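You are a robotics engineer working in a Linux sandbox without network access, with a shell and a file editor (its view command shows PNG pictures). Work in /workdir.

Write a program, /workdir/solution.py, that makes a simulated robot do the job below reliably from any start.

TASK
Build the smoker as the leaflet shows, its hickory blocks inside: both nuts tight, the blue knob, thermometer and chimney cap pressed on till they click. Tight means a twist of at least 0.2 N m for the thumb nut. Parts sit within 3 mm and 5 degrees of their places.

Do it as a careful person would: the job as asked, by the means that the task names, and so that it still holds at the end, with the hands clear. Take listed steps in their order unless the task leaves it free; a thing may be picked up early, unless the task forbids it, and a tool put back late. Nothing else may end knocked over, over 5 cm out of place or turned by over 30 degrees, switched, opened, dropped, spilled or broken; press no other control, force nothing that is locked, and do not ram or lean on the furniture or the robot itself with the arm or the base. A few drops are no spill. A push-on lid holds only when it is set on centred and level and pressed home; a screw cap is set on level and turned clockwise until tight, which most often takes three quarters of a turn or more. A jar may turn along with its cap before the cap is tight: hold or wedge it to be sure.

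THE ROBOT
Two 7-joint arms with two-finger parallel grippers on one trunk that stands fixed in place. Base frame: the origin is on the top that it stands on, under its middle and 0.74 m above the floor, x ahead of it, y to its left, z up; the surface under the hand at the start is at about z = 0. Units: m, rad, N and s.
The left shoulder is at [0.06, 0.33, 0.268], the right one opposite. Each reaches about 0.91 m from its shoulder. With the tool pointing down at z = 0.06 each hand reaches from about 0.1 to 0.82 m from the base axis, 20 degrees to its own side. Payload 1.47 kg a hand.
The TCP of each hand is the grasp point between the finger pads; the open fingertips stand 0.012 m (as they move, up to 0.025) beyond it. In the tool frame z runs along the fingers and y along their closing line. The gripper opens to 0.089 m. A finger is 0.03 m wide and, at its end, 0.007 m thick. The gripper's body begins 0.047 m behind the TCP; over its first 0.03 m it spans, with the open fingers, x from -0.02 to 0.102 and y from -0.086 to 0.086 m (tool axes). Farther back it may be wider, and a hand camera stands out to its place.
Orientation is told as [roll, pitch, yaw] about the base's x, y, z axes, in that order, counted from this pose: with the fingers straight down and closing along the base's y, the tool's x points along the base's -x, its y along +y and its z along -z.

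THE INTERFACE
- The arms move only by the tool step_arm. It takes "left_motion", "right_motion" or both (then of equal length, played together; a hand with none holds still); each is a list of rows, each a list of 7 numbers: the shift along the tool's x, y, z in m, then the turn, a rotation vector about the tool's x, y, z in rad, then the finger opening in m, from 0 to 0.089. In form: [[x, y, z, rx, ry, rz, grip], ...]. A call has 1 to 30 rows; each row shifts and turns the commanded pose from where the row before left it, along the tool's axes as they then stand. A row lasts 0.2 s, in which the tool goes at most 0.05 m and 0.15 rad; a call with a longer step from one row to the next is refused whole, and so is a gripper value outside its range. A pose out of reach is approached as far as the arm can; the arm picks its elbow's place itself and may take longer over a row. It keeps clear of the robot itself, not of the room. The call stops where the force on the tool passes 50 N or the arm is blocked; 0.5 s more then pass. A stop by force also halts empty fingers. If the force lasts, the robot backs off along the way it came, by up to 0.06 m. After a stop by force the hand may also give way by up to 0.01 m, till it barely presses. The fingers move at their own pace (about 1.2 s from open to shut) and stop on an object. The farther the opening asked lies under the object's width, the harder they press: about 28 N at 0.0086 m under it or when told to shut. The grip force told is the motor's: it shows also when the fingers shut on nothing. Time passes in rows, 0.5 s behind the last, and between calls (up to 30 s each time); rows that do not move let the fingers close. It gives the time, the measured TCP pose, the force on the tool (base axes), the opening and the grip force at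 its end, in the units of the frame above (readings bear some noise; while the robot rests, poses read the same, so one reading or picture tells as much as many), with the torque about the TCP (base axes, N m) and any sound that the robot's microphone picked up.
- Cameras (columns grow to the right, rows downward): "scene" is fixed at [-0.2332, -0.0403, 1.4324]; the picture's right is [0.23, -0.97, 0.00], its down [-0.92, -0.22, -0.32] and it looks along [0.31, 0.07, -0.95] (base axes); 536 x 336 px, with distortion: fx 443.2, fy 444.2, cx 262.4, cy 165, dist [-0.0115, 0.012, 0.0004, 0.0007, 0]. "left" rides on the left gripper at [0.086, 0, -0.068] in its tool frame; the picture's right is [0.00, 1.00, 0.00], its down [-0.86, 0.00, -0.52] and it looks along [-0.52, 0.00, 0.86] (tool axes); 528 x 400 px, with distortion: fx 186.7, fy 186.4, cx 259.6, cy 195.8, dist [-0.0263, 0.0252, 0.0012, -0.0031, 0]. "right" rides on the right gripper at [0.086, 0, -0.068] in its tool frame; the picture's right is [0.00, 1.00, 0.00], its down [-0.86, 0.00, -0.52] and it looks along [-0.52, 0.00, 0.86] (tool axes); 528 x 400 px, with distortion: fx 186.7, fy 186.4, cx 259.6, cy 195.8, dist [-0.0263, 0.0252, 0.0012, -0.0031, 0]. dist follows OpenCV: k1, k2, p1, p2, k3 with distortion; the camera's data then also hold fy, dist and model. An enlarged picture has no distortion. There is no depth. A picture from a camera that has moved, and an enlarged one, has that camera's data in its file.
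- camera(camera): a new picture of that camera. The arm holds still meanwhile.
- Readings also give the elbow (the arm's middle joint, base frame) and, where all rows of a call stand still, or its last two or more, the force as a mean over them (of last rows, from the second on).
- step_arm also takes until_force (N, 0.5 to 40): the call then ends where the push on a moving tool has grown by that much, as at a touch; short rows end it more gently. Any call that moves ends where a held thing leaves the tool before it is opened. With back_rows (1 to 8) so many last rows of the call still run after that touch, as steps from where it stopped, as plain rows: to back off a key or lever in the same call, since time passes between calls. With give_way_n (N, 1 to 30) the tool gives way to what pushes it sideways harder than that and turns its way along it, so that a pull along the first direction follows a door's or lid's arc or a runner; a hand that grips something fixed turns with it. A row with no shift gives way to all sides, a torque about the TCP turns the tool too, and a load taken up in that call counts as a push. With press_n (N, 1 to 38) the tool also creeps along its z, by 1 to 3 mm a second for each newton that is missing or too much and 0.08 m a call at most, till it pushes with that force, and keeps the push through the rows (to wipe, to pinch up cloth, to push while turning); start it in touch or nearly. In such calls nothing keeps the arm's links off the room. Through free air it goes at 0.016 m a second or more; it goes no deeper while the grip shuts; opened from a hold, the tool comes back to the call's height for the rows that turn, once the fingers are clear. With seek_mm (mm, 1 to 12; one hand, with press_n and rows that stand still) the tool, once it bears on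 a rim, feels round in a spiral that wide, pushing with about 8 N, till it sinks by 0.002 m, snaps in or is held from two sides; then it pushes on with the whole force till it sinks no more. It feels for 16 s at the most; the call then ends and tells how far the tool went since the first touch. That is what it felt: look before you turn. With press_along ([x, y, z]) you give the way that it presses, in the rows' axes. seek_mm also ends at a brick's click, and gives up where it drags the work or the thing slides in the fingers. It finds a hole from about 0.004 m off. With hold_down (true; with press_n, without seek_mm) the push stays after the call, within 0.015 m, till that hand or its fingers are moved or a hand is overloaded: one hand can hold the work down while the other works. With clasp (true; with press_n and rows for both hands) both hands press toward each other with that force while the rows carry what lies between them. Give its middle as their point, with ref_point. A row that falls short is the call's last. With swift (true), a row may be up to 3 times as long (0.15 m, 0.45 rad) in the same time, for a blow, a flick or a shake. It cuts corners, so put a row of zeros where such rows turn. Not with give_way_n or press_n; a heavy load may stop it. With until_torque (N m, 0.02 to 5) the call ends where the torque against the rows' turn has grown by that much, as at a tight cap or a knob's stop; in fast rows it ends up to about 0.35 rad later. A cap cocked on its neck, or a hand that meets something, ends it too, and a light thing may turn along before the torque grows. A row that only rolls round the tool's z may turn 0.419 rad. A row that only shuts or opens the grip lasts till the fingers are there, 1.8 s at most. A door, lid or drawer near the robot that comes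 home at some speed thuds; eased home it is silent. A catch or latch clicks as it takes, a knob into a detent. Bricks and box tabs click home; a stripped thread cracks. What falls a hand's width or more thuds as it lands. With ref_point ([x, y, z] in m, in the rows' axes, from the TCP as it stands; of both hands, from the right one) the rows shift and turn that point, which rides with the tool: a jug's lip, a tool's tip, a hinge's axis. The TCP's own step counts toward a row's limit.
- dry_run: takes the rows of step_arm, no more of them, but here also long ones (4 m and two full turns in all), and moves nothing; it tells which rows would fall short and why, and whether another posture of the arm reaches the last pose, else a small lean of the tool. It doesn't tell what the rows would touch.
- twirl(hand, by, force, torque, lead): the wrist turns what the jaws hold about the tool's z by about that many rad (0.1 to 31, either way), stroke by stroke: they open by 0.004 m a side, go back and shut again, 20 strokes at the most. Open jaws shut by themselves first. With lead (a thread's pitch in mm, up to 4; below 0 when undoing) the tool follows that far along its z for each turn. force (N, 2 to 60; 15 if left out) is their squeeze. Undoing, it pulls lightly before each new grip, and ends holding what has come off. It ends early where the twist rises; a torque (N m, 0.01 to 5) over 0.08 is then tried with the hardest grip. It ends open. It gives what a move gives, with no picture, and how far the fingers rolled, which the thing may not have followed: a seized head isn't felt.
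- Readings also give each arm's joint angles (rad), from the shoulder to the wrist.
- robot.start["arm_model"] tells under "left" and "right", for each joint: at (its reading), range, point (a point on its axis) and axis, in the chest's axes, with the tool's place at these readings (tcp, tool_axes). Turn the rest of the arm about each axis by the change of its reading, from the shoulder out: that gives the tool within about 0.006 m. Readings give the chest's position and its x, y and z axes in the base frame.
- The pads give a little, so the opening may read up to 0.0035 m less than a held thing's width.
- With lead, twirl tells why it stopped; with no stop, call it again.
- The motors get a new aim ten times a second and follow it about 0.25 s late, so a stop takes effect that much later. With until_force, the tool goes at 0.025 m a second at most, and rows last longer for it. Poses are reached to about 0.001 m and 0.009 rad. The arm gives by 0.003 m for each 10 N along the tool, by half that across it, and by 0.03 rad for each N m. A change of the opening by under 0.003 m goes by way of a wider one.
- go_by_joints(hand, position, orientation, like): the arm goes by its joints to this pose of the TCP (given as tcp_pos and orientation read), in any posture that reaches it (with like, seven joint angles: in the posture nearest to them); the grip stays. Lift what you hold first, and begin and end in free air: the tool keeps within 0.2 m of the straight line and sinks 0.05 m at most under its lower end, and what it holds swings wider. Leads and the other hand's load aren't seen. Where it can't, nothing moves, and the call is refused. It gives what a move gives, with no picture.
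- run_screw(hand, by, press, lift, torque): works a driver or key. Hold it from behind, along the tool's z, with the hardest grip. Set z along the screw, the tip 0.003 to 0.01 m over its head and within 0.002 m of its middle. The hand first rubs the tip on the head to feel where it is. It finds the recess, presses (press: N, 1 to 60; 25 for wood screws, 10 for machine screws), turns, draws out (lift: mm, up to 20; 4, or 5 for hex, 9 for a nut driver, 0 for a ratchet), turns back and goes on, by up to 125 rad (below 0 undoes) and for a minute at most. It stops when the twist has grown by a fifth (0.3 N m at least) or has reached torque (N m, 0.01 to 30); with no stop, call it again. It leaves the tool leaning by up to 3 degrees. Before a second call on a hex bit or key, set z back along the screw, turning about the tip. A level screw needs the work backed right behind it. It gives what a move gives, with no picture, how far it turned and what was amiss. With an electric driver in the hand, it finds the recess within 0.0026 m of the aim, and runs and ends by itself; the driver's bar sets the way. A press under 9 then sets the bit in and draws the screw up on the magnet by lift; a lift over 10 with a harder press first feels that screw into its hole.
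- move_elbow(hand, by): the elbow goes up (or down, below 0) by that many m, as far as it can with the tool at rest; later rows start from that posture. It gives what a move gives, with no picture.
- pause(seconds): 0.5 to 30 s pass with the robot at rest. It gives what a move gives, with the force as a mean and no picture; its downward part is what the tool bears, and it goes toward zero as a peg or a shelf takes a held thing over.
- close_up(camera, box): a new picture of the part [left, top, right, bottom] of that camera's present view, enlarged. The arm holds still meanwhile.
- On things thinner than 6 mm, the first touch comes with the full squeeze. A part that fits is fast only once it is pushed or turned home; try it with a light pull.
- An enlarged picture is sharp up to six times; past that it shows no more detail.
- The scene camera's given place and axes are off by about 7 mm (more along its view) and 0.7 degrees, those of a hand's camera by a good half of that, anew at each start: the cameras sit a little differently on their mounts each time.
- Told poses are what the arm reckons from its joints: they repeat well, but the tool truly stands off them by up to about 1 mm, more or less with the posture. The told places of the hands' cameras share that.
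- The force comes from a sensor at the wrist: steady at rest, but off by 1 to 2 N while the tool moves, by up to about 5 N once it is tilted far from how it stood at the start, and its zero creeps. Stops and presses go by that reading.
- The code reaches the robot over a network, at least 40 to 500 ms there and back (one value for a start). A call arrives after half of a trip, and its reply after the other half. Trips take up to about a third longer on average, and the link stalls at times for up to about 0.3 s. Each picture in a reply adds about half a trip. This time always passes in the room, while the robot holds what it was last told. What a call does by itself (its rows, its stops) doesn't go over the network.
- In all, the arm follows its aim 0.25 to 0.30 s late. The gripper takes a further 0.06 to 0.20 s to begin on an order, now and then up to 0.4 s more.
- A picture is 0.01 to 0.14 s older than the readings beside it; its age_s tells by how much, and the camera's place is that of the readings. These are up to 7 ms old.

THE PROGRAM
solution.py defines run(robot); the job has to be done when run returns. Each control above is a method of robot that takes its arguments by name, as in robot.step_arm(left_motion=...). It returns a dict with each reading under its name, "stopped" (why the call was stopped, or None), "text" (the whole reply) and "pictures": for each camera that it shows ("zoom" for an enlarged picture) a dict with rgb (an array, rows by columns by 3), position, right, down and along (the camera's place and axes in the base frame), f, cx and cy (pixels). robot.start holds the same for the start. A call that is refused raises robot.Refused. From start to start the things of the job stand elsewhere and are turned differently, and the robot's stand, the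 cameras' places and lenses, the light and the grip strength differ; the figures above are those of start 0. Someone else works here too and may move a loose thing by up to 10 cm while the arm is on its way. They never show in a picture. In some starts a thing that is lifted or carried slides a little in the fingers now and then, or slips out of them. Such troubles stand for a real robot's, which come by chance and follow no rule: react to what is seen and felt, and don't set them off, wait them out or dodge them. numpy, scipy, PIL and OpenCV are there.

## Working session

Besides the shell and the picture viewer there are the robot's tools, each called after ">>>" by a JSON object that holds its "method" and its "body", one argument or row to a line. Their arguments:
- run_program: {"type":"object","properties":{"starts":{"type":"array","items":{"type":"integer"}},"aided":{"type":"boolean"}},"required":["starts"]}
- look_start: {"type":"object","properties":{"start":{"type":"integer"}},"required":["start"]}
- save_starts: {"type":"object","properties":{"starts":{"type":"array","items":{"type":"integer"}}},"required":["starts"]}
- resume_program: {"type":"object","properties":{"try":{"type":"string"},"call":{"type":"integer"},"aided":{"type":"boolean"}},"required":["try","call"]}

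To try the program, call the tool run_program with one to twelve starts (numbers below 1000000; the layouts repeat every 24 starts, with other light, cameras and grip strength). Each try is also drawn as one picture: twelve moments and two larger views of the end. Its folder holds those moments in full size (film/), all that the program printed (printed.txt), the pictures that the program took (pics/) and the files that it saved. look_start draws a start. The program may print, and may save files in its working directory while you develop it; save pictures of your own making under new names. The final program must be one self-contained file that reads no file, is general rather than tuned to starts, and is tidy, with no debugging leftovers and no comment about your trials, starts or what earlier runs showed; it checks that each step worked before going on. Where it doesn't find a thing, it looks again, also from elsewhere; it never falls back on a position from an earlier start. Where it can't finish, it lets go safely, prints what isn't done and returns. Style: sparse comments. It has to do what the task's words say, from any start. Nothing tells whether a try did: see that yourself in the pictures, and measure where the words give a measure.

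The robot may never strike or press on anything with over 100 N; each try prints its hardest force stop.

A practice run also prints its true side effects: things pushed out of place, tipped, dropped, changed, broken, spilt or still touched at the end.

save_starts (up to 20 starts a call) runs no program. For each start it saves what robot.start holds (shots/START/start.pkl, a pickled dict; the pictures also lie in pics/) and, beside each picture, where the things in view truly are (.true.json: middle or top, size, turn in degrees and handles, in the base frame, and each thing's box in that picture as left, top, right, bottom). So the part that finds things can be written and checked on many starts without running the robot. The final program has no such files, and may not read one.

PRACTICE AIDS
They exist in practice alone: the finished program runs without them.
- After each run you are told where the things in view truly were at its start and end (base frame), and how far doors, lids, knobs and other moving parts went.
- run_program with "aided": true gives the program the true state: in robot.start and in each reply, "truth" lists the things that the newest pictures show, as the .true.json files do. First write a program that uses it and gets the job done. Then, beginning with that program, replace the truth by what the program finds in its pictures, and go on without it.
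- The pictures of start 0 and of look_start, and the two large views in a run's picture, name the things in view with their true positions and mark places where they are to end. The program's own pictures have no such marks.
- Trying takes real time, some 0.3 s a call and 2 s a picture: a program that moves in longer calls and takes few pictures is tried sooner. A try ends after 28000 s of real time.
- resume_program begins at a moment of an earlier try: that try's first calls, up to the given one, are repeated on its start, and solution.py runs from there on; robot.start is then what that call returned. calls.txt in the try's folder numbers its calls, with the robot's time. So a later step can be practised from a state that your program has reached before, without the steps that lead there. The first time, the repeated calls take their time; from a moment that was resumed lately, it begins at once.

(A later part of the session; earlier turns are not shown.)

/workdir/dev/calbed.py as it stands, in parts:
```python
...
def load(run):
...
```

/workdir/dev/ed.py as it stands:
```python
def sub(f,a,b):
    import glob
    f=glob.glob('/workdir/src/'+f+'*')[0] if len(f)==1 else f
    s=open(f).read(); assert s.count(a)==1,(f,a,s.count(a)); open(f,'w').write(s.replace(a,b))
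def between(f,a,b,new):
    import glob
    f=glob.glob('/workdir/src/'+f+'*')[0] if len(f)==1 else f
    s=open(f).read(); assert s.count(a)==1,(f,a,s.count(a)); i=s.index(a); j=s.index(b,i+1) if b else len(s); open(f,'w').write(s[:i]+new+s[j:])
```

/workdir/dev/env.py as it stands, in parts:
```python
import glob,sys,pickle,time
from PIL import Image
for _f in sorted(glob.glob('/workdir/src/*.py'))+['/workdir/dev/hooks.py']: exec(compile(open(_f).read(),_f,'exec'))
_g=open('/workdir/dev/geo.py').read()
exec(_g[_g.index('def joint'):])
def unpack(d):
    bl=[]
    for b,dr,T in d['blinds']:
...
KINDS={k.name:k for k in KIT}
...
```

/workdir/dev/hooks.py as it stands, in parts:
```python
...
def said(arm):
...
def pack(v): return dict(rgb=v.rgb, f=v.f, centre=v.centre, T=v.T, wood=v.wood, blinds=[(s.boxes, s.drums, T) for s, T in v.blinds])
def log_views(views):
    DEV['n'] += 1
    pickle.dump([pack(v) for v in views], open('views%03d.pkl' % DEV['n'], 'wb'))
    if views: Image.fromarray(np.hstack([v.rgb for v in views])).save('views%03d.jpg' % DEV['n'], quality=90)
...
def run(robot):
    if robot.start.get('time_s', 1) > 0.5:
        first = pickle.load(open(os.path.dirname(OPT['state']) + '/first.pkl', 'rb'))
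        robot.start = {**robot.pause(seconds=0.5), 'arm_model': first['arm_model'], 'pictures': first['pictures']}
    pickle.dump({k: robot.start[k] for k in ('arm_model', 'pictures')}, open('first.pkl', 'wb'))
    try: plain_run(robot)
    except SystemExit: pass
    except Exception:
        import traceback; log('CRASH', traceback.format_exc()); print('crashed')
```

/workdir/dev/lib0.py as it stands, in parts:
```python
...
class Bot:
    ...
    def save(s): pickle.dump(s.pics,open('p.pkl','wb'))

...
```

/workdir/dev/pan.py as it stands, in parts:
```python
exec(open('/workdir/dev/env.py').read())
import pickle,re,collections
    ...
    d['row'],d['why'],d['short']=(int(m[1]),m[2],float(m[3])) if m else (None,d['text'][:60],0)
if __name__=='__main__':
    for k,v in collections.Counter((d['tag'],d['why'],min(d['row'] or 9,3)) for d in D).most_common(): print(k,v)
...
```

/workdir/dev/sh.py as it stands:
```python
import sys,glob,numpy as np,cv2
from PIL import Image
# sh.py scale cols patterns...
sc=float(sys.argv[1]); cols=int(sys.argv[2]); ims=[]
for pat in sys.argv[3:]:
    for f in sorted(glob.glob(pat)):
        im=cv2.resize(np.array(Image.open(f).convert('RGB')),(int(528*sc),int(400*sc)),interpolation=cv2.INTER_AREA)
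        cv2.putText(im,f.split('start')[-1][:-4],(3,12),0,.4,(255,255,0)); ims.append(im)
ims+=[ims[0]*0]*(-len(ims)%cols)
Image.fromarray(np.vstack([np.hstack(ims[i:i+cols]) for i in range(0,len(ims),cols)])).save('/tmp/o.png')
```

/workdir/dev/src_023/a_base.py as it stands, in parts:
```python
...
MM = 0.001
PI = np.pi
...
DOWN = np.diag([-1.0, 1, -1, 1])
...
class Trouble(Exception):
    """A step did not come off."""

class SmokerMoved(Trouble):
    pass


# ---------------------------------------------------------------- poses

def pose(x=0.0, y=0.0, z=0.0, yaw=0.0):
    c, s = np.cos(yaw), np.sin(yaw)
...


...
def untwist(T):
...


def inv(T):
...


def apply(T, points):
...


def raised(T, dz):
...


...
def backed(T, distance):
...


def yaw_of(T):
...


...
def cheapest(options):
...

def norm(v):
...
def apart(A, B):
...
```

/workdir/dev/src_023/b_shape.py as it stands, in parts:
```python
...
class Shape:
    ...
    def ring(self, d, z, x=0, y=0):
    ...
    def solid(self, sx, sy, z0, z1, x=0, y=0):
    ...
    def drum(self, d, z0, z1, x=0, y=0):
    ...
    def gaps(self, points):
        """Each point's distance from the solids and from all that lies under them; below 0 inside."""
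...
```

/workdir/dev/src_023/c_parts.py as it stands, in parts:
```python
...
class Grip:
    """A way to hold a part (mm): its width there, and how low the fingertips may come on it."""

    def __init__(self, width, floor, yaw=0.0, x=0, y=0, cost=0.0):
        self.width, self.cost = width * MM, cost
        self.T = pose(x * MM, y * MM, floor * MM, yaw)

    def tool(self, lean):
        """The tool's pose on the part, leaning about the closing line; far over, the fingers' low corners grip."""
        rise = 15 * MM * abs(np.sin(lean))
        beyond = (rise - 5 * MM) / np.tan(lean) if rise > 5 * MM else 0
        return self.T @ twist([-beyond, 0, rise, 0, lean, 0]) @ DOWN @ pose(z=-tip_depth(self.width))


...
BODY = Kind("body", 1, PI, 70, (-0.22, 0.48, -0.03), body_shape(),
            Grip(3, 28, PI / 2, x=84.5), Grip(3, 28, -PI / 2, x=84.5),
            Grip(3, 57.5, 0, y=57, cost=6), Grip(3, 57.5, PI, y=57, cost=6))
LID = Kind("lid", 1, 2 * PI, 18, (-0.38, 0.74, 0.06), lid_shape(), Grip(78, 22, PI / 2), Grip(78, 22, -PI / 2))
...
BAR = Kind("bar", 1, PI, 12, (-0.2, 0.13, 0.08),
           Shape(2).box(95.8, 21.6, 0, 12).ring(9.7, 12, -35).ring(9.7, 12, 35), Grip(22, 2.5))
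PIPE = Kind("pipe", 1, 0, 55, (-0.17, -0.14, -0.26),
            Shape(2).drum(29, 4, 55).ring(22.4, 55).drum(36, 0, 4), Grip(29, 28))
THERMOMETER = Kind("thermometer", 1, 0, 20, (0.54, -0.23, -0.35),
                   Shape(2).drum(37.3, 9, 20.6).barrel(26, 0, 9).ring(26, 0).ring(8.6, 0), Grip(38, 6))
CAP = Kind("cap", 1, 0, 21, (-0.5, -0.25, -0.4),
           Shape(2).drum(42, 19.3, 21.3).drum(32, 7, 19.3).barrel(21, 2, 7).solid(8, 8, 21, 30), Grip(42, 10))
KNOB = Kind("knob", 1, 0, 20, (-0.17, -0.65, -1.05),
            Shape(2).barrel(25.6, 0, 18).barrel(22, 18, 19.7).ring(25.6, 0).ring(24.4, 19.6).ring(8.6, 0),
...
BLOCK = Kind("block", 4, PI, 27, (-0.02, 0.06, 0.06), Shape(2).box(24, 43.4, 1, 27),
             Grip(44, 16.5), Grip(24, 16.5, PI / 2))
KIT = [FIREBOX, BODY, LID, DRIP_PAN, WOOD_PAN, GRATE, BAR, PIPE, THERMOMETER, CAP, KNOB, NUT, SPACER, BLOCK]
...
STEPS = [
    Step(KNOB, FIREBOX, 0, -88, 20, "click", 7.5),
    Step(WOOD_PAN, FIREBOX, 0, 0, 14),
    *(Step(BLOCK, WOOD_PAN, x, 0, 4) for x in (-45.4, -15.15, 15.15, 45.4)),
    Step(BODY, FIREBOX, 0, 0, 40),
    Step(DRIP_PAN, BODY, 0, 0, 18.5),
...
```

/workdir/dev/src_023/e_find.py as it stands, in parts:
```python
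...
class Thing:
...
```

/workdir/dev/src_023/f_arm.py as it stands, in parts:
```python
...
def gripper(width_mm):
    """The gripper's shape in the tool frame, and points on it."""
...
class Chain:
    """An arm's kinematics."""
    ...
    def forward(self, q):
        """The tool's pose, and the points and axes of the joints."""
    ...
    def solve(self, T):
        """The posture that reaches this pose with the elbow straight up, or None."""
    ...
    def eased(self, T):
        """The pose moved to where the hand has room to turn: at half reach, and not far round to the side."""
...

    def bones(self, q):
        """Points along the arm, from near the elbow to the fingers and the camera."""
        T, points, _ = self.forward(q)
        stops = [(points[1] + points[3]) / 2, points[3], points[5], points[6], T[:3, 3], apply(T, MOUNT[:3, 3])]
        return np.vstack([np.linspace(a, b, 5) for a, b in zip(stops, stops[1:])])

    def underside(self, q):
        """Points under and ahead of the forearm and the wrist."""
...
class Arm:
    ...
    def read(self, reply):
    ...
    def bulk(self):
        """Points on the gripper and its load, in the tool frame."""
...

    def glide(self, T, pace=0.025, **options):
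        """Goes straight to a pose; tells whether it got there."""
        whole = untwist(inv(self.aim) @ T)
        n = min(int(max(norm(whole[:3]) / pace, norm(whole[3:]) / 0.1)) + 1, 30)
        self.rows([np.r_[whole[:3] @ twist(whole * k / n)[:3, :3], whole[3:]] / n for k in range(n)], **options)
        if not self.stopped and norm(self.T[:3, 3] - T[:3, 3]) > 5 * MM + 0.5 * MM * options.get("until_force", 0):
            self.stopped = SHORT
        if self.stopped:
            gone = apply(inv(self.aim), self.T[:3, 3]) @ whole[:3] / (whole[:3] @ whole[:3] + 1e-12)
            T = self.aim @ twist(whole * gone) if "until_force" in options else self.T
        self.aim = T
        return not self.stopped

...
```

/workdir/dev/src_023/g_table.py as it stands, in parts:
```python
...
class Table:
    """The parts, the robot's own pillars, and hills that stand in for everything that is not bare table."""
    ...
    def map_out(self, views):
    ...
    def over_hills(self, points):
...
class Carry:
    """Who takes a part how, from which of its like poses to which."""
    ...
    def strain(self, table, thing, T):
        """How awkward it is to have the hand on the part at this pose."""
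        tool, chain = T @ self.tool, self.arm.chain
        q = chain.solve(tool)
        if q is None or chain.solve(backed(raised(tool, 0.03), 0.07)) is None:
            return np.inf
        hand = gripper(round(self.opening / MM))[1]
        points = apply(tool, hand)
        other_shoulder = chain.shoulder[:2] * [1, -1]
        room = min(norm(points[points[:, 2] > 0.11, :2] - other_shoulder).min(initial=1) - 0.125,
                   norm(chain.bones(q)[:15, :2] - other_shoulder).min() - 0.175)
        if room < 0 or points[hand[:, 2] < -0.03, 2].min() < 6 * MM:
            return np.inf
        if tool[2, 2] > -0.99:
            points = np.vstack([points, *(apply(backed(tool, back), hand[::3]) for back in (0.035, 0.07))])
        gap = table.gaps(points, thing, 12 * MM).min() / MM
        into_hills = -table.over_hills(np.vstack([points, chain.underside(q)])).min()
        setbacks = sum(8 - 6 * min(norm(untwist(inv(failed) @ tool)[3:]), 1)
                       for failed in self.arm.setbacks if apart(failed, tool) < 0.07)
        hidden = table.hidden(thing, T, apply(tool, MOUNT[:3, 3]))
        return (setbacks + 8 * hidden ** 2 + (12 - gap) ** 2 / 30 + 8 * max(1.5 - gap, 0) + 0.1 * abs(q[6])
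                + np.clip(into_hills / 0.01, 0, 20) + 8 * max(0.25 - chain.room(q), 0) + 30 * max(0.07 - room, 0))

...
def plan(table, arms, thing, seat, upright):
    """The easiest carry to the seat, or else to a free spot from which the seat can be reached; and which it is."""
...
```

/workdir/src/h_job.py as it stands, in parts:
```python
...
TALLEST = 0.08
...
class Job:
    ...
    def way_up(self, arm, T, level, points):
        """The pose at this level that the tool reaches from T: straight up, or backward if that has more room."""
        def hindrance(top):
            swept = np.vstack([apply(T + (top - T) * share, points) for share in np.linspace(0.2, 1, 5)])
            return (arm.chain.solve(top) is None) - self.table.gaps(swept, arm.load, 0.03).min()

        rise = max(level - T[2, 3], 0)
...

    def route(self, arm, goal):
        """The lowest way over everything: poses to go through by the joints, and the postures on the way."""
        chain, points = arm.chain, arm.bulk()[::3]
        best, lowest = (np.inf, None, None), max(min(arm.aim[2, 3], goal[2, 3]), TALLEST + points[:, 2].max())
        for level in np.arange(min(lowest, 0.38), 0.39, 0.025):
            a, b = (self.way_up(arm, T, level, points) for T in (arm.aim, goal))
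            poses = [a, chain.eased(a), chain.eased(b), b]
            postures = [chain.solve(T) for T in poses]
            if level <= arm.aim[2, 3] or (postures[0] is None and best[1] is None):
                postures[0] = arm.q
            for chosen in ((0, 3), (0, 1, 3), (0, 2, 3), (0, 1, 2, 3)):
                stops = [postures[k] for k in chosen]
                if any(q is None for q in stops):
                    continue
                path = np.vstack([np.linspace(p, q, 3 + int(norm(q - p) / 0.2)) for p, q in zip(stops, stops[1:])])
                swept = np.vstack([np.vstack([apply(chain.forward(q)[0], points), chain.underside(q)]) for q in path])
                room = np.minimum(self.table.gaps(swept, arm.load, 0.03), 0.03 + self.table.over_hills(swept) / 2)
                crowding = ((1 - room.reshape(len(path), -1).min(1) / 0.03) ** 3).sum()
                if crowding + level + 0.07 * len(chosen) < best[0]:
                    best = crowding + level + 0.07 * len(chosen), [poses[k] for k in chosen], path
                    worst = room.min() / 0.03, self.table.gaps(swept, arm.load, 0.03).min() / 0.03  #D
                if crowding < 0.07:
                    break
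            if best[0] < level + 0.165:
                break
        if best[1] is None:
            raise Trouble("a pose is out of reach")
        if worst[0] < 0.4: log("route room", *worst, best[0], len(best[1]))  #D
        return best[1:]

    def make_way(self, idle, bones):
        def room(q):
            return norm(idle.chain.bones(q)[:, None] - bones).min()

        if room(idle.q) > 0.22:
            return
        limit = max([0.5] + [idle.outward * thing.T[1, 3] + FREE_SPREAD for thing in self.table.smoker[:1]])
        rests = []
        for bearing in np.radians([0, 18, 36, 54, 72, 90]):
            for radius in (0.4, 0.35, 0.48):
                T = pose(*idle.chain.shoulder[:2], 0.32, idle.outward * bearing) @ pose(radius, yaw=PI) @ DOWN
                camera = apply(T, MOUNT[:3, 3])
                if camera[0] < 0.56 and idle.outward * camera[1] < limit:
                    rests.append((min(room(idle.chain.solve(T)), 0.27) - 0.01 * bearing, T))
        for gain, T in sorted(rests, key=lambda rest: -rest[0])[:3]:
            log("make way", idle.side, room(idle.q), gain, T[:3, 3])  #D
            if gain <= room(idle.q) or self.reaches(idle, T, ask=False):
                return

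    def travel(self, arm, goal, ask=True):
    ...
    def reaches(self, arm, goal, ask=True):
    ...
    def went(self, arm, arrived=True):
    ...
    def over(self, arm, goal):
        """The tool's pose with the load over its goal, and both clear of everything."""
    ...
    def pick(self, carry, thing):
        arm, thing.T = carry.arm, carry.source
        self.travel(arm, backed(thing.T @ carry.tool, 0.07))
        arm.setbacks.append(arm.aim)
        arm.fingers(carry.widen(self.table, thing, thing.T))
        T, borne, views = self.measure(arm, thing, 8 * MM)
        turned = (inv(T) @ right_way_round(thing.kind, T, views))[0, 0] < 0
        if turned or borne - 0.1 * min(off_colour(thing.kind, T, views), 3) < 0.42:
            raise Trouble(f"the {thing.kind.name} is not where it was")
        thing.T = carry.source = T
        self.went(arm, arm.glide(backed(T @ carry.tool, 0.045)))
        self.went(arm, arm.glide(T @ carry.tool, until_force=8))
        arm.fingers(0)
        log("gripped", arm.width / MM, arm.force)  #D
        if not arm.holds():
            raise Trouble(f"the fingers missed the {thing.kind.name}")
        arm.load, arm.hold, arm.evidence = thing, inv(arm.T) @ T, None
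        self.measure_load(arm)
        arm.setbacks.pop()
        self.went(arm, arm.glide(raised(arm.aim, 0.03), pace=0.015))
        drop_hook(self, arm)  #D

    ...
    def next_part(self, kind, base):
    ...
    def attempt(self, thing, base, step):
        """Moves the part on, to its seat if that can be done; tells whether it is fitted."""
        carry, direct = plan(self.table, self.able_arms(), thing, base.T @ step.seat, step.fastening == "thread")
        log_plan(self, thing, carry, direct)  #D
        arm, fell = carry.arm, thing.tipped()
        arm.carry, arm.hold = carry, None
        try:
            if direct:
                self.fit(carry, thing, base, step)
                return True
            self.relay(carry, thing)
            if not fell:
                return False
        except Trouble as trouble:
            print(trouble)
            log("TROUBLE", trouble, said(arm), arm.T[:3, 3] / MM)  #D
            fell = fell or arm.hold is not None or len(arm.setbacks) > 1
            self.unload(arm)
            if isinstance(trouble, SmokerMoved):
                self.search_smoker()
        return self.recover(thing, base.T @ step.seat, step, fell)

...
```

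```bash
cd /workdir && python3 - <<'E'
exec(open('dev/ed.py').read())
sub('f','''    def bones(self, q):
''','''    def off_pillars(self, T):
        """How far the hand is from the zones that the robot keeps free around its pillars and its trunk."""
        hand = apply(T, [[0, 0.044, -0.004], [0, -0.044, -0.004], [0.08, 0, -0.072]])
        beside = np.c_[hand[:, 0] - self.shoulder[0], abs(hand[:, 1]) - abs(self.shoulder[1]), hand[:, 2]]
        return np.min([norm(beside[:, :2]) - 0.096, norm(beside - [0.007, 0, 0.064]) - 0.102,
                       norm(hand - [0, 0, 0.048]) - 0.073])

    def off_other_arm(self, q):
        """Roughly how far the forearm and the hand are from the zone kept free around the other shoulder."""
        bones = self.bones(q)
        away = norm(bones[:, :2] - self.shoulder[:2] * [1, -1])
        return min(away[:16].min() - 0.175, away[16:][bones[16:, 2] > 0.11].min(initial=1) - 0.145)

    def bones(self, q):
''')
sub('f','''    def glide(self, T, pace=0.025, **options):
''','''    def can_glide(self, *poses):
        rows = [[*untwist(inv(a) @ b).tolist(), float(self.opening)] for a, b in zip((self.aim, *poses), poses)]
        return "fall short" not in self.robot.dry_run(**{self.side + "_motion": rows})["text"]

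    def glide(self, T, pace=0.025, **options):
''')
sub('g','''        other_shoulder = chain.shoulder[:2] * [1, -1]
        room = min(norm(points[points[:, 2] > 0.11, :2] - other_shoulder).min(initial=1) - 0.125,
                   norm(chain.bones(q)[:15, :2] - other_shoulder).min() - 0.175)
''','''        room = min(chain.off_other_arm(q), *(4 * chain.off_pillars(passed) for passed in (
            tool, raised(tool, 0.03), backed(tool, 0.03), backed(tool, 0.07))))
''')
sub('h','''            swept = np.vstack([apply(T + (top - T) * share, points) for share in np.linspace(0.2, 1, 5)])
            return (arm.chain.solve(top) is None) - self.table.gaps(swept, arm.load, 0.03).min()
''','''            line = np.linspace(T, top, 6)[1:]
            barred = arm.chain.solve(top) is None or min(map(arm.chain.off_pillars, line)) < 0
            return barred - self.table.gaps(np.vstack([apply(on, points) for on in line]), arm.load, 0.03).min()
''')
between('h','    def route(self','    def make_way','''    def crowding(self, arm, q, points):
        """From 0, where the arm has all the room it needs in this posture, to 1 and more where it has none."""
        chain, T = arm.chain, arm.chain.forward(q)[0]
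        points = np.vstack([apply(T, points), chain.underside(q)])
        room = min(self.table.gaps(points, arm.load, 0.03).min(), 0.03 + self.table.over_hills(points).min() / 2,
                   0.015 + chain.off_pillars(T), 0.012 + chain.off_other_arm(q) / 3)
        return (1 - room / 0.03) ** 3

    def route(self, arm, goal):
        """The lowest way over everything: poses to go through by the joints, and the postures on the way."""
        chain, points = arm.chain, arm.bulk()[::3]
        best, lowest = (np.inf, None, None), max(min(arm.aim[2, 3], goal[2, 3]), TALLEST + points[:, 2].max())
        for level in np.arange(min(lowest, 0.38), 0.39, 0.025):
            a, b = (self.way_up(arm, T, level, points) for T in (arm.aim, goal))
            poses = [a, chain.eased(a), chain.eased(b), b]
            postures = [chain.solve(T) for T in poses]
            if level <= arm.aim[2, 3] or (postures[0] is None and best[1] is None):
                postures[0] = arm.q
            for chosen in ((0, 3), (0, 1, 3), (0, 2, 3), (0, 1, 2, 3)):
                stops = [postures[k] for k in chosen]
                if any(q is None for q in stops):
                    continue
                path = np.vstack([np.linspace(p, q, 3 + int(norm(q - p) / 0.2)) for p, q in zip(stops, stops[1:])])
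                crowding = sum(self.crowding(arm, q, points) for q in path)
                best = cheapest([best, (crowding + level + 0.07 * len(chosen), [poses[k] for k in chosen], path)])
                if crowding < 0.07:
                    break
            if best[0] < level + 0.165:
                break
        if best[1] is None:
            raise Trouble("a pose is out of reach")
        log_route(self, arm, best, points)  #D
        return best[1:]

''')
sub('h','''        thing.T = carry.source = T
        self.went(arm, arm.glide(backed(T @ carry.tool, 0.045)))
        self.went(arm, arm.glide(T @ carry.tool, until_force=8))
''','''        thing.T = carry.source = T
        near, tool = backed(T @ carry.tool, 0.045), T @ carry.tool
        if not arm.can_glide(near, tool, raised(tool, 0.03)):
            raise OutOfReach(f"the {arm.side} hand cannot take the {thing.kind.name} this way")
        self.went(arm, arm.glide(near))
        self.went(arm, arm.glide(tool, until_force=8))
''')
sub('h','''        self.travel(arm, backed(thing.T @ carry.tool, 0.07))
        arm.setbacks.append(arm.aim)
''','''        arm.setbacks.append(thing.T @ carry.tool)
        if not self.reaches(arm, backed(thing.T @ carry.tool, 0.07)):
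            raise OutOfReach(f"the {arm.side} hand did not get to the {thing.kind.name}")
''')
sub('a','''class SmokerMoved(Trouble):
    pass
''','''class SmokerMoved(Trouble):
    """The smoker is not where it was last seen."""


class OutOfReach(Trouble):
    """A hand did not get to a part, which it has not touched."""
''')
sub('h','''        except Trouble as trouble:
            print(trouble)
            log("TROUBLE", trouble, said(arm), arm.T[:3, 3] / MM)  #D
''','''        except OutOfReach as trouble:
            print(trouble)
            log("TROUBLE", trouble, said(arm), arm.T[:3, 3] / MM)  #D
            return False
        except Trouble as trouble:
            print(trouble)
            log("TROUBLE", trouble, said(arm), arm.T[:3, 3] / MM)  #D
''')
sub('c','''             Grip(44, 16.5), Grip(24, 16.5, PI / 2))''','''             Grip(44, 16.5), Grip(24, 16.5, PI / 2), *(Grip(44, 3, x=x, cost=4) for x in (-12, 12)),
             *(Grip(24, 3, PI / 2, y=y, cost=4) for y in (-15, 15)))''')
sub('c','''drum(36, 0, 4), Grip(29, 28))''','''drum(36, 0, 4), Grip(29, 28), Grip(29, 14, x=10, cost=6))''')
sub('c','''ring(26, 0).ring(8.6, 0), Grip(38, 6))''','''ring(26, 0).ring(8.6, 0),
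                   Grip(38, 6), Grip(38, 2.5, x=5, cost=6))''')
sub('c','''.solid(8, 8, 21, 30), Grip(42, 10))''','''.solid(8, 8, 21, 30),
           Grip(42, 10), Grip(42, 2.5, x=7, cost=6))''')
s=open('dev/hooks.py').read()
s=s.replace("def log_views(views):",'''def log_route(job, arm, best, points):
    c = arm.chain; Ts = [c.forward(q)[0] for q in best[2]]
    r = np.array([min(job.table.gaps(apply(T, points), arm.load, 0.03).min() for T in Ts), min(job.table.over_hills(np.vstack([apply(T, points), c.underside(q)])).min() for T, q in zip(Ts, best[2])), min(map(c.off_pillars, Ts)), min(map(c.off_other_arm, best[2]))])
    if (r < [0.012, -0.035, 0, 0.01]).any(): log('route gap/hills/pillar/other', arm.side, r / MM, best[0], len(best[1]))
def log_views(views):''')
open('dev/hooks.py','w').write(s)
E
python3 dev/undef.py
cat > dev/planbed.py <<'E'
exec(open('/workdir/dev/env.py').read())
def log(*a): print('     ',*[np.round(x,1) if isinstance(x,np.ndarray) else round(x,2) if isinstance(x,float) else x for x in a])
def make(run):
    first=pickle.load(open('/workdir/runs/%s/first.pkl'%run,'rb')); s=pickle.load(open('/workdir/runs/%s/state00.pkl'%run,'rb'))
    job=Job.__new__(Job); job.arms=[]
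    for side in ('right','left'):
        a=Arm.__new__(Arm); a.side=side; a.outward=1 if side=='left' else -1; a.chain=Chain(first['arm_model'][side],pose(z=0.268)); a.setbacks=[]; a.load=None; a.width=0.05; a.calibrated=True
        a.aim=pose(0.46,0.33*a.outward,0.32,PI)@DOWN; a.q=a.chain.solve(a.aim); job.arms.append(a)
    t=job.table=Table(job.arms); t.loose=[Thing(KINDS[n],T) for n,T in s['loose']]; t.smoker=[Thing(KINDS[n],T) for n,T in s['smoker']]
    if 'bare' in s: t.bare=s['bare']; t.map_out([])
    else: t.hills,t.elbow_room=s['hills'],s['room']
    return job
def go(job,a,T):
    job.route(a,T); a.aim=T; a.q=a.chain.solve(T)
if __name__=='__main__':
  for run in sys.argv[1:]:
    job=make(run); t=job.table; print('==',run,int(run.split('start')[1])%24); t0=time.time()
    for step in STEPS:
        base=next(x for x in t.smoker if x.kind is step.base)
        for k in range(4):
            th=job.next_part(step.kind,base)
            try: c,direct=plan(t,job.arms,th,base.T@step.seat,step.fastening=='thread')
            except Trouble as e: print('  FAIL',e,th.T[:2,3]); break
            a=c.arm; s1,s2=c.strain(t,th,c.source),c.strain(t,th,c.target); pil=a.chain.off_pillars(c.source@c.tool)
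            if s1>5 or s2>7 or not direct or c.grip.cost or abs(c.lean)>0.6 or pil<0.008: print('  ',th.kind.name,th.T[:2,3].round(3).tolist(),a.side,'lean',round(np.degrees(c.lean)),'gc',c.grip.cost,'direct' if direct else 'RELAY',round(s1,1),round(s2,1),'pillar',round(pil/MM))
            try:
                a.width=c.grip.width; go(job,a,backed(c.source@c.tool,0.07)); a.aim=raised(c.source@c.tool,0.03); a.q=a.chain.solve(a.aim); a.load=th; a.hold=inv(c.tool)
                go(job,a,job.over(a,c.target)); a.load=None; a.aim=raised(c.target@c.tool,0.07); a.q=a.chain.solve(a.aim) if a.chain.solve(a.aim) is not None else a.q
            except Exception as e: print('  ROUTE',th.kind.name,repr(e)); a.load=None
            th.T=c.target
            if direct: break
        th.T=base.T@step.seat; t.loose.remove(th); t.smoker.append(th)
    print('   %.0f s'%(time.time()-t0),flush=True)
E
export OMP_NUM_THREADS=1; (python3 dev/planbed.py 023_start78 023_start90 023_start99 023_start89 023_start93 023_start95 023_start97 023_start100 021_start72 021_start74 018_start53 019_start55 > /tmp/a.txt 2>&1 &  python3 dev/planbed.py 019_start5{6,7,8,9} 019_start6{0,1,2,3,4} 021_start6{7,8} 021_start70 > /tmp/b.txt 2>&1; wait); cat /tmp/a.txt /tmp/b.txt
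```

```text
unused set()
attrs never read {'__getattr__'}
attrs never set {'HIGH', 'CELL', 'LOW'}
long lines []
== 023_start78 6
   block [0.143, 0.279] right lean -30 gc 4 RELAY 34.7 0.1 pillar 8
   block [0.536, 0.061] right lean 0 gc 0.0 direct 7.4 3.0 pillar 402
   nut [0.523, 0.399] left lean 0 gc 0.0 direct 6.1 1.4 pillar 289
   nut [0.091, 0.219] right lean -20 gc 0.0 RELAY 2.3 0.0 pillar 31
      route gap/hills/pillar/other right [ 30.  230.4  59.4   3.1] 0.62 3
      route gap/hills/pillar/other right [ 30.   70.8  36.5 -20.9] 0.94 3
   pipe [0.09, 0.413] left lean -30 gc 0.0 direct 3.5 0.2 pillar 4
   33 s
== 023_start90 18
   block [0.152, 0.303] left lean -30 gc 0.0 direct 2.8 3.5 pillar 4
   block [0.068, 0.435] left lean -30 gc 0.0 RELAY 3.2 0.0 pillar 0
   18 s
== 023_start99 3
   block [0.213, -0.308] left lean 20 gc 0.0 direct 2.1 2.8 pillar 7
      route gap/hills/pillar/other left [  30.  1000.    25.9    7.1] 0.44 2
      route gap/hills/pillar/other left [  30.  1000.    25.9    7.1] 0.47 2
   block [0.183, -0.403] right lean -20 gc 0.0 RELAY 1.3 0.0 pillar 29
      route gap/hills/pillar/other right [  27.  1000.    69.5    6.2] 0.41 2
      route gap/hills/pillar/other right [  24.4 1000.    72.6    6.2] 0.44 2
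      route gap/hills/pillar/other left [ 20.  364.2  50.6  -2.6] 0.89 3
      route gap/hills/pillar/other left [ 20.  366.1  50.6  -2.6] 0.89 3
      route gap/hills/pillar/other right [  30.  1000.    57.5    2.4] 0.63 3
      route gap/hills/pillar/other right [  30.  1000.    57.5    2.4] 0.57 2
      route gap/hills/pillar/other left [  23.4 1000.    45.     5.9] 0.42 2
      route gap/hills/pillar/other left [  30.  1000.    48.3    6. ] 0.55 2
   32 s
== 023_start89 17
   wood pan [0.38, -0.114] right lean 0 gc 10 direct 0.1 1.6 pillar 256
   block [0.09, -0.223] left lean -30 gc 0.0 RELAY 2.6 0.0 pillar 7
      route gap/hills/pillar/other right [  30.  1000.    37.   -14.3] 0.83 2
      route gap/hills/pillar/other right [  23.  1000.    37.   -14.3] 0.85 2
      route gap/hills/pillar/other right [  28.7 1000.    46.8   -8.1] 0.68 2
      route gap/hills/pillar/other right [  30.  1000.    46.8   -8.1] 0.75 2
   31 s
== 023_start93 21
   nut [0.228, 0.468] left lean -10 gc 0.0 RELAY 0.7 0.0 pillar 95
   22 s
== 023_start95 23
      route gap/hills/pillar/other right [ 15.2 383.6  15.6 -38.5] 1.37 2
      route gap/hills/pillar/other right [  15.2 1000.    15.6  -38.5] 1.61 3
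   lid [0.055, 0.485] left lean -20 gc 0.0 direct 14.9 0.5 pillar 61
      route gap/hills/pillar/other left [ 23.1 273.8  35.5   7.3] 0.45 2
      route gap/hills/pillar/other left [  23.  1000.    29.7    1.5] 0.57 2
   nut [0.201, 0.301] left lean -40 gc 0.0 RELAY 2.6 0.0 pillar 4
   25 s
== 023_start97 1
      route gap/hills/pillar/other right [  9.6 309.   29.7   4.4] 5.99 3
      route gap/hills/pillar/other right [ 23.  279.   11.5 -18.4] 2.72 3
   nut [0.313, 0.314] left lean -10 gc 0.0 RELAY 0.1 0.1 pillar 119
   pipe [0.071, 0.421] left lean -30 gc 0.0 direct 2.6 0.2 pillar 7
   35 s
== 023_start100 4
      route gap/hills/pillar/other right [  30.  1000.    37.2    2. ] 0.51 3
      route gap/hills/pillar/other right [  30.  1000.    37.2    2. ] 0.52 3
   block [0.602, -0.06] left lean 0 gc 0.0 RELAY 0.1 0.0 pillar 453
      route gap/hills/pillar/other right [  30.  1000.    56.4    4.7] 0.61 3
      route gap/hills/pillar/other right [  22.3 1000.    32.9  -19.1] 0.98 3
      route gap/hills/pillar/other left [  28.9 1000.    23.2    6.2] 0.53 2
   32 s
== 021_start72 0
      route gap/hills/pillar/other right [  18.4 1000.    17.4  -36.1] 1.46 2
      route gap/hills/pillar/other right [  18.4 1000.    17.4  -36.1] 1.53 2
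   23 s
== 021_start74 2
   nut [0.007, 0.221] right lean -30 gc 0.0 RELAY 2.6 0.0 pillar 13
      route gap/hills/pillar/other right [  7.1 138.   49.4  13. ] 0.86 3
      route gap/hills/pillar/other right [ 30.  223.   15.3 -17.2] 1.17 3
   28 s
== 018_start53 5
      route gap/hills/pillar/other left [  30.  1000.    51.1   -4.4] 0.57 2
      route gap/hills/pillar/other left [  30.  1000.    51.1   -4.4] 0.58 2
      route gap/hills/pillar/other right [  30.  1000.    30.5  -21.9] 1.05 3
      route gap/hills/pillar/other right [  25.  1000.    30.5  -21.9] 0.96 2
   27 s
== 019_start55 7
   block [0.646, 0.808] left lean 20 gc 0.0 direct 20.1 3.0 pillar 614
      make way left 0.02 0.26 [0.4 0.6 0.3]
Traceback (most recent call last):
  File "/workdir/src/f_arm.py", line 167, in hop
    self.read(self.robot.go_by_joints(hand=self.side, position=T[:3, 3].tolist(), orientation=angles.tolist(),
              ^^^^^^^^^^
AttributeError: 'Arm' object has no attribute 'robot'

During handling of the above exception, another exception occurred:

Traceback (most recent call last):
  File "/workdir/dev/planbed.py", line 21, in <module>
    th=job.next_part(step.kind,base)
  File "/workdir/src/h_job.py", line 494, in next_part
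    self.search_anew(aside, kind)
    ~~~~~~~~~~~~~~~~^^^^^^^^^^^^^
  File "/workdir/src/h_job.py", line 198, in search_anew
    views += self.glance(arm, self.by_the_kit(arm, stations) or stations[:3], 0.35)
             ~~~~~~~~~~~^^^^^^^^^^^^^^^^^^^^^^^^^^^^^^^^^^^^^^^^^^^^^^^^^^^^^^^^^^^
  File "/workdir/src/h_job.py", line 133, in glance
    if self.reaches(arm, T):
       ~~~~~~~~~~~~^^^^^^^^
  File "/workdir/src/h_job.py", line 106, in reaches
    self.travel(arm, goal, ask)
    ~~~~~~~~~~~^^^^^^^^^^^^^^^^
  File "/workdir/src/h_job.py", line 97, in travel
    self.make_way(self.arms[arm is self.arms[0]], np.vstack([arm.chain.bones(q) for q in path[1:]]))
    ~~~~~~~~~~~~~^^^^^^^^^^^^^^^^^^^^^^^^^^^^^^^^^^^^^^^^^^^^^^^^^^^^^^^^^^^^^^^^^^^^^^^^^^^^^^^^^^^
  File "/workdir/src/h_job.py", line 88, in make_way
    if gain <= room(idle.q) or self.reaches(idle, T, ask=False):
                               ~~~~~~~~~~~~^^^^^^^^^^^^^^^^^^^^
  File "/workdir/src/h_job.py", line 106, in reaches
    self.travel(arm, goal, ask)
    ~~~~~~~~~~~^^^^^^^^^^^^^^^^
  File "/workdir/src/h_job.py", line 99, in travel
    self.went(arm, arm.hop(T))
                   ~~~~~~~^^^
  File "/workdir/src/f_arm.py", line 169, in hop
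    except self.robot.Refused as refusal:
           ^^^^^^^^^^
AttributeError: 'Arm' object has no attribute 'robot'
== 019_start56 8
   wood pan [0.418, 0.28] left lean 0 gc 10 direct 0.0 2.3 pillar 251
   22 s
== 019_start57 9
      route gap/hills/pillar/other right [  22.1 1000.    22.   -31.9] 1.35 3
      route gap/hills/pillar/other right [  22.1 1000.    22.   -31.9] 1.29 3
   nut [0.231, 0.381] left lean -20 gc 0.0 RELAY 0.5 0.0 pillar 60
   27 s
== 019_start58 10
      route gap/hills/pillar/other left [  30.  1000.    60.8    6.4] 0.4 2
      route gap/hills/pillar/other left [  30.  1000.    60.8    6.4] 0.41 2
      route gap/hills/pillar/other right [  27.  1000.    50.4    9.5] 0.4 2
      route gap/hills/pillar/other right [  13.3 1000.    55.2    9.5] 0.66 3
      route gap/hills/pillar/other right [  21.8 1000.    20.2  -33.2] 1.27 2
      route gap/hills/pillar/other right [  21.8 1000.    20.2  -33.2] 1.23 2
   27 s
== 019_start59 11
   block [0.08, 0.037] right lean 0 gc 0.0 RELAY 0.1 0.0 pillar 18
   block [0.646, 0.813] left lean 20 gc 0.0 direct 20.2 3.0 pillar 618
   nut [0.136, 0.413] left lean -30 gc 0.0 RELAY 0.8 0.0 pillar 23
      route gap/hills/pillar/other left [  21.  1000.    65.5    8.1] 0.46 2
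   30 s
== 019_start60 12
   nut [0.174, 0.227] right lean -10 gc 0.0 RELAY 2.0 0.3 pillar 48
      route gap/hills/pillar/other right [  23.1 1000.    57.2    8.4] 0.52 2
   26 s
== 019_start61 13
      route gap/hills/pillar/other right [  8.7  99.6  55.5 214.2] 0.62 2
      route gap/hills/pillar/other right [  30.  1000.    41.8    7.5] 0.44 2
      route gap/hills/pillar/other right [  30.  1000.    40.1  -15.2] 0.92 3
      route gap/hills/pillar/other right [  21.7 1000.    40.2  -15.2] 0.86 2
  FAIL no hand can get at the bar [ 0.16 -0.25]
   nut [0.298, 0.16] right lean -20 gc 0.0 RELAY 0.0 0.0 pillar 141
   32 s
== 019_start62 14
   block [0.11, -0.222] right lean -30 gc 0.0 direct 2.4 4.5 pillar 6
   nut [0.273, 0.15] right lean -20 gc 0.0 RELAY 0.0 0.0 pillar 129
   32 s
== 019_start63 15
   wood pan [0.426, -0.126] right lean 0 gc 10 direct 0.1 1.6 pillar 292
   block [0.508, 0.629] left lean 0 gc 0.0 direct 20.1 2.8 pillar 395
   28 s
== 019_start64 16
      route gap/hills/pillar/other right [30.  53.4 46.7 -6.1] 0.66 2
      route gap/hills/pillar/other right [ 30.  106.9  46.7  -6.1] 0.7 3
      route gap/hills/pillar/other left [  2.1 155.1  75.1  31.8] 1.22 3
   nut [0.112, 0.217] left lean -20 gc 0.0 RELAY 1.6 0.0 pillar 34
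   26 s
== 021_start67 19
      route gap/hills/pillar/other left [  30.  1000.    57.5    3.3] 0.44 2
      route gap/hills/pillar/other left [  30.  1000.    57.5    3.3] 0.46 2
      route gap/hills/pillar/other right [  20.  1000.    35.6  -19.6] 1.0 2
      route gap/hills/pillar/other right [  23.  1000.    35.6  -19.6] 0.96 3
   25 s
== 021_start68 20
      route gap/hills/pillar/other left [  30.  1000.    34.8  -20.1] 0.91 3
      route gap/hills/pillar/other left [  30.  1000.    34.8  -20.1] 0.92 3
      route gap/hills/pillar/other right [  22.  1000.    54.5   -0.7] 0.59 2
      route gap/hills/pillar/other right [  22.9 1000.    54.5   -0.7] 0.54 2
   nut [0.274, 0.128] right lean -10 gc 0.0 RELAY 0.0 0.0 pillar 148
   30 s
== 021_start70 22
      route gap/hills/pillar/other left [  30.  1000.    45.6    0.9] 0.54 3
      route gap/hills/pillar/other right [  30.  1000.    58.6    7.3] 0.59 3
   nut [0.426, 0.064] right lean -10 gc 0.0 RELAY 0.8 0.0 pillar 308
   29 s
```

```bash
cd /workdir && grep -A4 "PLAN bar" runs/019_start61/log.txt | cut -c1-200; grep "PLAN block\|TROUBLE" runs/018_start54/log.txt | cut -c1-200 | head -20; cat > dev/why.py <<'E'
__name__='x'
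exec(open('/workdir/dev/planbed.py').read())
def why(run,name,xy,remove=()):
    job=make(run); t=job.table
    th=min((x for x in t.loose if x.kind.name==name),key=lambda x:norm(x.T[:2,3]-xy)); print(name,th.T[:2,3],np.degrees(yaw_of(th.T)),[(x.kind.name,x.T[:2,3].round(3).tolist()) for x in t.loose+t.smoker if apart(x.T,th.T)<0.2])
    t.loose=[x for x in t.loose if x is th or x.kind.name not in remove]
    out=[]
    for a in job.arms:
        for gi,g in enumerate(th.kind.grips):
            for lean in range(-50,51,10):
                for ti,turn in enumerate(th.kind.turns):
                    c=Carry(a,g,np.radians(lean)); T=th.T@turn; tool=T@c.tool; q=a.chain.solve(tool)
                    if q is None: continue
                    pil=[round(a.chain.off_pillars(p)/MM) for p in (tool, raised(tool, 0.03), backed(tool, 0.03), backed(tool, 0.07))]
                    out.append((min(min(pil),a.chain.off_other_arm(q)/MM/4),a.side,gi,lean,ti,pil,'other',round(a.chain.off_other_arm(q)/MM),'gap',round(t.gaps(apply(tool,gripper(round(c.opening/MM))[1]),th).min()/MM),'strain',round(c.strain(t,th,T),1),'room',round(a.chain.room(q),2)))
    for o in sorted(out,key=lambda o:-o[0])[:14]: print(*o[1:])
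if len(sys.argv)>1: why(sys.argv[1],sys.argv[2],[float(sys.argv[3]),float(sys.argv[4])],sys.argv[5:])
E
python3 dev/why.py 023_start78 block 0.143 0.279; python3 dev/why.py 019_start61 bar 0.16 -0.25 block body spacer
```

```text
[64 112 174] TROUBLE the knob does not sit right in the fingers [] [319.3 100.   31.6]
[81 134 205] TROUBLE the knob does not sit right in the fingers [] [319.9 100.1  32. ]
[133 206 320] PLAN block [0.217, 0.189] left lean -10 w 0.024 direct 0.836 2.692
[151 230 355] PLAN block [0.143, 0.279] left lean -30 w 0.044 direct 3.985 2.41
[157 239 366] TROUBLE the fingers missed the block [] [159.5 275.2  55.8]
[169 254 387] PLAN block [0.143, 0.279] left lean -30 w 0.044 direct 4.235 2.41
[175 263 397] TROUBLE the fingers missed the block [] [158.6 275.   54.9]
[187 278 414] PLAN block [0.143, 0.279] left lean -30 w 0.044 direct 4.238 2.41
[193 287 424] TROUBLE the fingers missed the block [] [159.1 275.1  53.4]
[205 302 444] PLAN block [0.142, 0.28] left lean -30 w 0.044 direct 4.264 2.41
[211 312 455] TROUBLE the fingers missed the block [] [159.7 276.1  55.8]
[223 326 475] PLAN block [0.142, 0.28] left lean -30 w 0.044 direct 4.269 2.41
[229 336 485] TROUBLE the fingers missed the block [] [159.3 276.   55.9]
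[241 351 506] PLAN block [0.142, 0.28] left lean -30 w 0.044 direct 4.263 2.41
[247 360 516] TROUBLE the fingers missed the block [] [159.5 275.9  56.9]
[259 375 537] PLAN block [0.142, 0.279] left lean -30 w 0.044 direct 4.26 2.41
[265 384 548] TROUBLE the fingers missed the block [] [159.8 276.7  55.8]
block [0.14 0.28] 169.49692867996893 [('thermometer', [0.299, 0.156]), ('nut', [0.091, 0.219]), ('block', [0.143, 0.279]), ('block', [0.133, 0.132]), ('block', [0.217, 0.188]), ('pipe', [0.09, 0.413]), ('firebox', [0.316, 0.318])]
right 2 -50 0 [15, 11, 34, 65] other 59 gap -29 strain inf room 0.4
left 2 -50 0 [15, 11, 34, 65] other 448 gap -29 strain inf room 0.42
right 2 -40 0 [11, 7, 27, 54] other 37 gap -7 strain 86.1 room 0.44
left 2 -40 0 [11, 7, 27, 54] other 445 gap -7 strain 86.0 room 0.28
left 2 -30 0 [8, 4, 19, 43] other 442 gap -1 strain 35.5 room 0.13
right 2 -30 0 [8, 4, 19, 43] other 14 gap -1 strain 34.7 room 0.47
right 0 -50 0 [0, -1, 22, 55] other 47 gap -15 strain inf room 0.41
left 0 -50 0 [0, -1, 22, 55] other 446 gap -15 strain inf room 0.38
right 2 -20 0 [8, 4, 14, 33] other -9 gap 8 strain inf room 0.5
right 0 -40 0 [-3, -4, 15, 45] other 26 gap -3 strain inf room 0.45
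left 0 -40 0 [-3, -4, 15, 45] other 443 gap -3 strain inf room 0.24
right 3 50 1 [15, 11, 34, 65] other -27 gap -1 strain inf room 0.4
right 0 -30 0 [-6, -7, 8, 35] other 2 gap 4 strain inf room 0.48
right 0 -20 0 [-7, -7, 3, 26] other -20 gap 5 strain inf room 0.5
bar [ 0.16 -0.25] 157.61465588469747 [('cap', [0.256, -0.106]), ('knob', [0.041, -0.212]), ('block', [0.082, -0.086]), ('bar', [0.161, -0.254]), ('block', [0.303, -0.251]), ('block', [0.278, -0.175]), ('block', [0.116, -0.166])]
right 0 -50 0 [1, -4, 15, 42] other 485 gap 24 strain inf room 0.36
right 0 50 1 [1, -4, 15, 42] other 454 gap 24 strain inf room 0.04
right 0 -40 0 [-3, -7, 8, 32] other 481 gap 22 strain inf room 0.23
right 0 40 1 [-3, -7, 8, 32] other 442 gap 22 strain inf room 0.1
left 0 -40 0 [-3, -7, 8, 32] other 28 gap 22 strain inf room 0.15
left 0 40 1 [-3, -7, 8, 32] other -24 gap 22 strain inf room 0.15
right 0 -30 0 [-5, -9, 2, 23] other 466 gap 21 strain inf room 0.09
right 0 30 1 [-5, -9, 2, 23] other 431 gap 21 strain inf room 0.09
left 0 -30 0 [-5, -9, 2, 23] other 9 gap 21 strain inf room 0.31
left 0 30 1 [-5, -9, 2, 23] other -32 gap 21 strain inf room 0.31
left 0 -20 0 [-6, -10, -2, 15] other -10 gap 20 strain inf room 0.41
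left 0 20 1 [-6, -10, -2, 15] other -35 gap 20 strain inf room 0.41
left 0 -10 0 [-8, -13, -9, 3] other -30 gap 11 strain inf room 0.5
left 0 10 1 [-8, -13, -9, 3] other -36 gap 11 strain inf room 0.5
```

```bash
cd /workdir && python3 - <<'E'
exec(open('dev/ed.py').read())
sub('c','''    """A way to hold a part (mm): its width there, and how low the fingertips may come on it."""

    def __init__(self, width, floor, yaw=0.0, x=0, y=0, cost=0.0):
        self.width, self.cost = width * MM, cost
        self.T = pose(x * MM, y * MM, floor * MM, yaw)
''','''    """A way to hold a part (mm): its width there, how low the fingertips may come on it, and the hand's place."""

    def __init__(self, width, floor, yaw=0.0, x=0, y=0, cost=0.0):
        self.width, self.cost = width * MM, cost
        self.T = pose(yaw=yaw) @ pose(x * MM, y * MM, floor * MM)
''')
sub('c','''            Grip(3, 28, PI / 2, x=84.5), Grip(3, 28, -PI / 2, x=84.5),
            Grip(3, 57.5, 0, y=57, cost=6), Grip(3, 57.5, PI, y=57, cost=6))''','''            Grip(3, 28, PI / 2, y=-84.5), Grip(3, 28, -PI / 2, y=84.5),
            Grip(3, 57.5, 0, y=57, cost=6), Grip(3, 57.5, PI, y=-57, cost=6))''')
sub('c','''Grip(24, 16.5, PI / 2), *(Grip(44, 3, x=x, cost=4) for x in (-12, 12)),
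             *(Grip(24, 3, PI / 2, y=y, cost=4) for y in (-15, 15)))''','''Grip(24, 16.5, PI / 2),
             *(Grip(width, floor, yaw, side * x, cost=5) for side in (-1, 1) for width, floor, yaw, x in (
                 (44, 7, 0, 12), (24, 10, PI / 2, 15), (49.5, 12, 0.5, 4), (49.5, 12, -0.5, 4))))''')
sub('c','''ring(9.7, 12, 35), Grip(22, 2.5))''','''ring(9.7, 12, 35),
           Grip(22, 2.5), Grip(22, 2, x=30, cost=8), Grip(22, 2, x=-30, cost=8))''')
E
python3 dev/why.py 023_start78 block 0.143 0.279;  python3 dev/planbed.py 023_start78 023_start90 019_start61 | grep -v route
```

```text
block [0.14 0.28] 169.49692867996893 [('thermometer', [0.299, 0.156]), ('nut', [0.091, 0.219]), ('block', [0.143, 0.279]), ('block', [0.133, 0.132]), ('block', [0.217, 0.188]), ('pipe', [0.09, 0.413]), ('firebox', [0.316, 0.318])]
left 5 -50 0 [17, 15, 37, 68] other 373 gap -9 strain inf room 0.41
right 5 -50 0 [17, 15, 37, 68] other 53 gap -9 strain inf room 0.64
left 5 -40 0 [13, 12, 30, 58] other 387 gap -3 strain 43.0 room 0.26
right 2 -50 0 [14, 11, 34, 65] other 59 gap -25 strain inf room 0.4
left 2 -50 0 [14, 11, 34, 65] other 448 gap -25 strain inf room 0.42
left 5 -30 0 [11, 9, 23, 48] other 399 gap 11 strain 2.1 room 0.12
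right 5 -40 0 [13, 12, 30, 58] other 32 gap -3 strain 43.6 room 0.64
right 2 -40 0 [10, 7, 26, 55] other 37 gap -3 strain 54.9 room 0.44
right 9 -50 0 [9, 7, 29, 60] other 45 gap -10 strain inf room 0.64
left 2 -40 0 [10, 7, 26, 55] other 445 gap -3 strain 54.8 room 0.28
left 9 -50 0 [9, 7, 29, 60] other 376 gap -10 strain inf room 0.38
right 9 -40 0 [6, 4, 22, 50] other 24 gap -6 strain 73.2 room 0.63
left 2 -30 0 [7, 4, 19, 44] other 442 gap 0 strain 21.3 room 0.13
left 9 -40 0 [6, 4, 22, 50] other 390 gap -6 strain 73.2 room 0.23
== 023_start78 6
   block [0.143, 0.279] right lean -30 gc 5 RELAY 2.0 0.1 pillar 11
   block [0.536, 0.061] right lean 0 gc 0.0 direct 7.4 3.0 pillar 402
   nut [0.523, 0.399] left lean 0 gc 0.0 direct 6.1 1.4 pillar 289
   nut [0.091, 0.219] right lean -20 gc 0.0 RELAY 2.3 0.0 pillar 31
   pipe [0.09, 0.413] left lean -30 gc 0.0 direct 3.5 0.2 pillar 4
   33 s
== 023_start90 18
   block [0.152, 0.303] left lean -30 gc 0.0 direct 2.8 3.5 pillar 4
   block [0.068, 0.435] left lean -30 gc 0.0 RELAY 3.2 0.0 pillar 0
   19 s
== 019_start61 13
   bar [0.161, -0.254] left lean -20 gc 8 direct 1.8 1.1 pillar 18
   nut [0.298, 0.16] right lean -20 gc 0.0 RELAY 0.0 0.0 pillar 141
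   34 s
```

```bash
cd /workdir && sed -n 158,176p runs/023_start90/calls.txt; ls runs/023_start90/film; python3 dev/sh.py 1 2 'runs/023_start90/fit017*.jpg' 'runs/023_start90/fit018*.jpg' ; python3 - <<'E'
from PIL import Image
import glob
a=Image.open('/tmp/o.png'); b=Image.open(glob.glob('/workdir/runs/023_start90/close020*.jpg')[0]); c=Image.open(glob.glob('/workdir/runs/023_start90/views019*.jpg')[0])
o=Image.new('RGB',(max(a.width,b.width),a.height+b.height+c.height)); o.paste(a,(0,0)); o.paste(b,(0,a.height)); o.paste(c,(0,a.height+b.height)); o.save('/tmp/o.png')
E
```

```text
158 272.0 s step_arm
159 273.7 s step_arm
160 273.8 s close_up
161 275.0 s step_arm
162 275.9 s step_arm
163 277.2 s step_arm
164 278.4 s step_arm
165 280.0 s go_by_joints
166 280.1 s close_up
167 282.1 s step_arm
168 283.4 s go_by_joints
169 284.4 s step_arm
170 285.8 s step_arm
171 287.6 s go_by_joints
172 289.2 s step_arm
173 289.3 s close_up
174 294.3 s go_by_joints
175 294.5 s close_up
176 295.9 s go_by_joints
00_0s.png
01_46s.png
02_95s.png
03_153s.png
04_198s.png
05_275s.png
06_349s.png
07_479s.png
08_594s.png
09_872s.png
10_1049s.png
11_1188s.png
```

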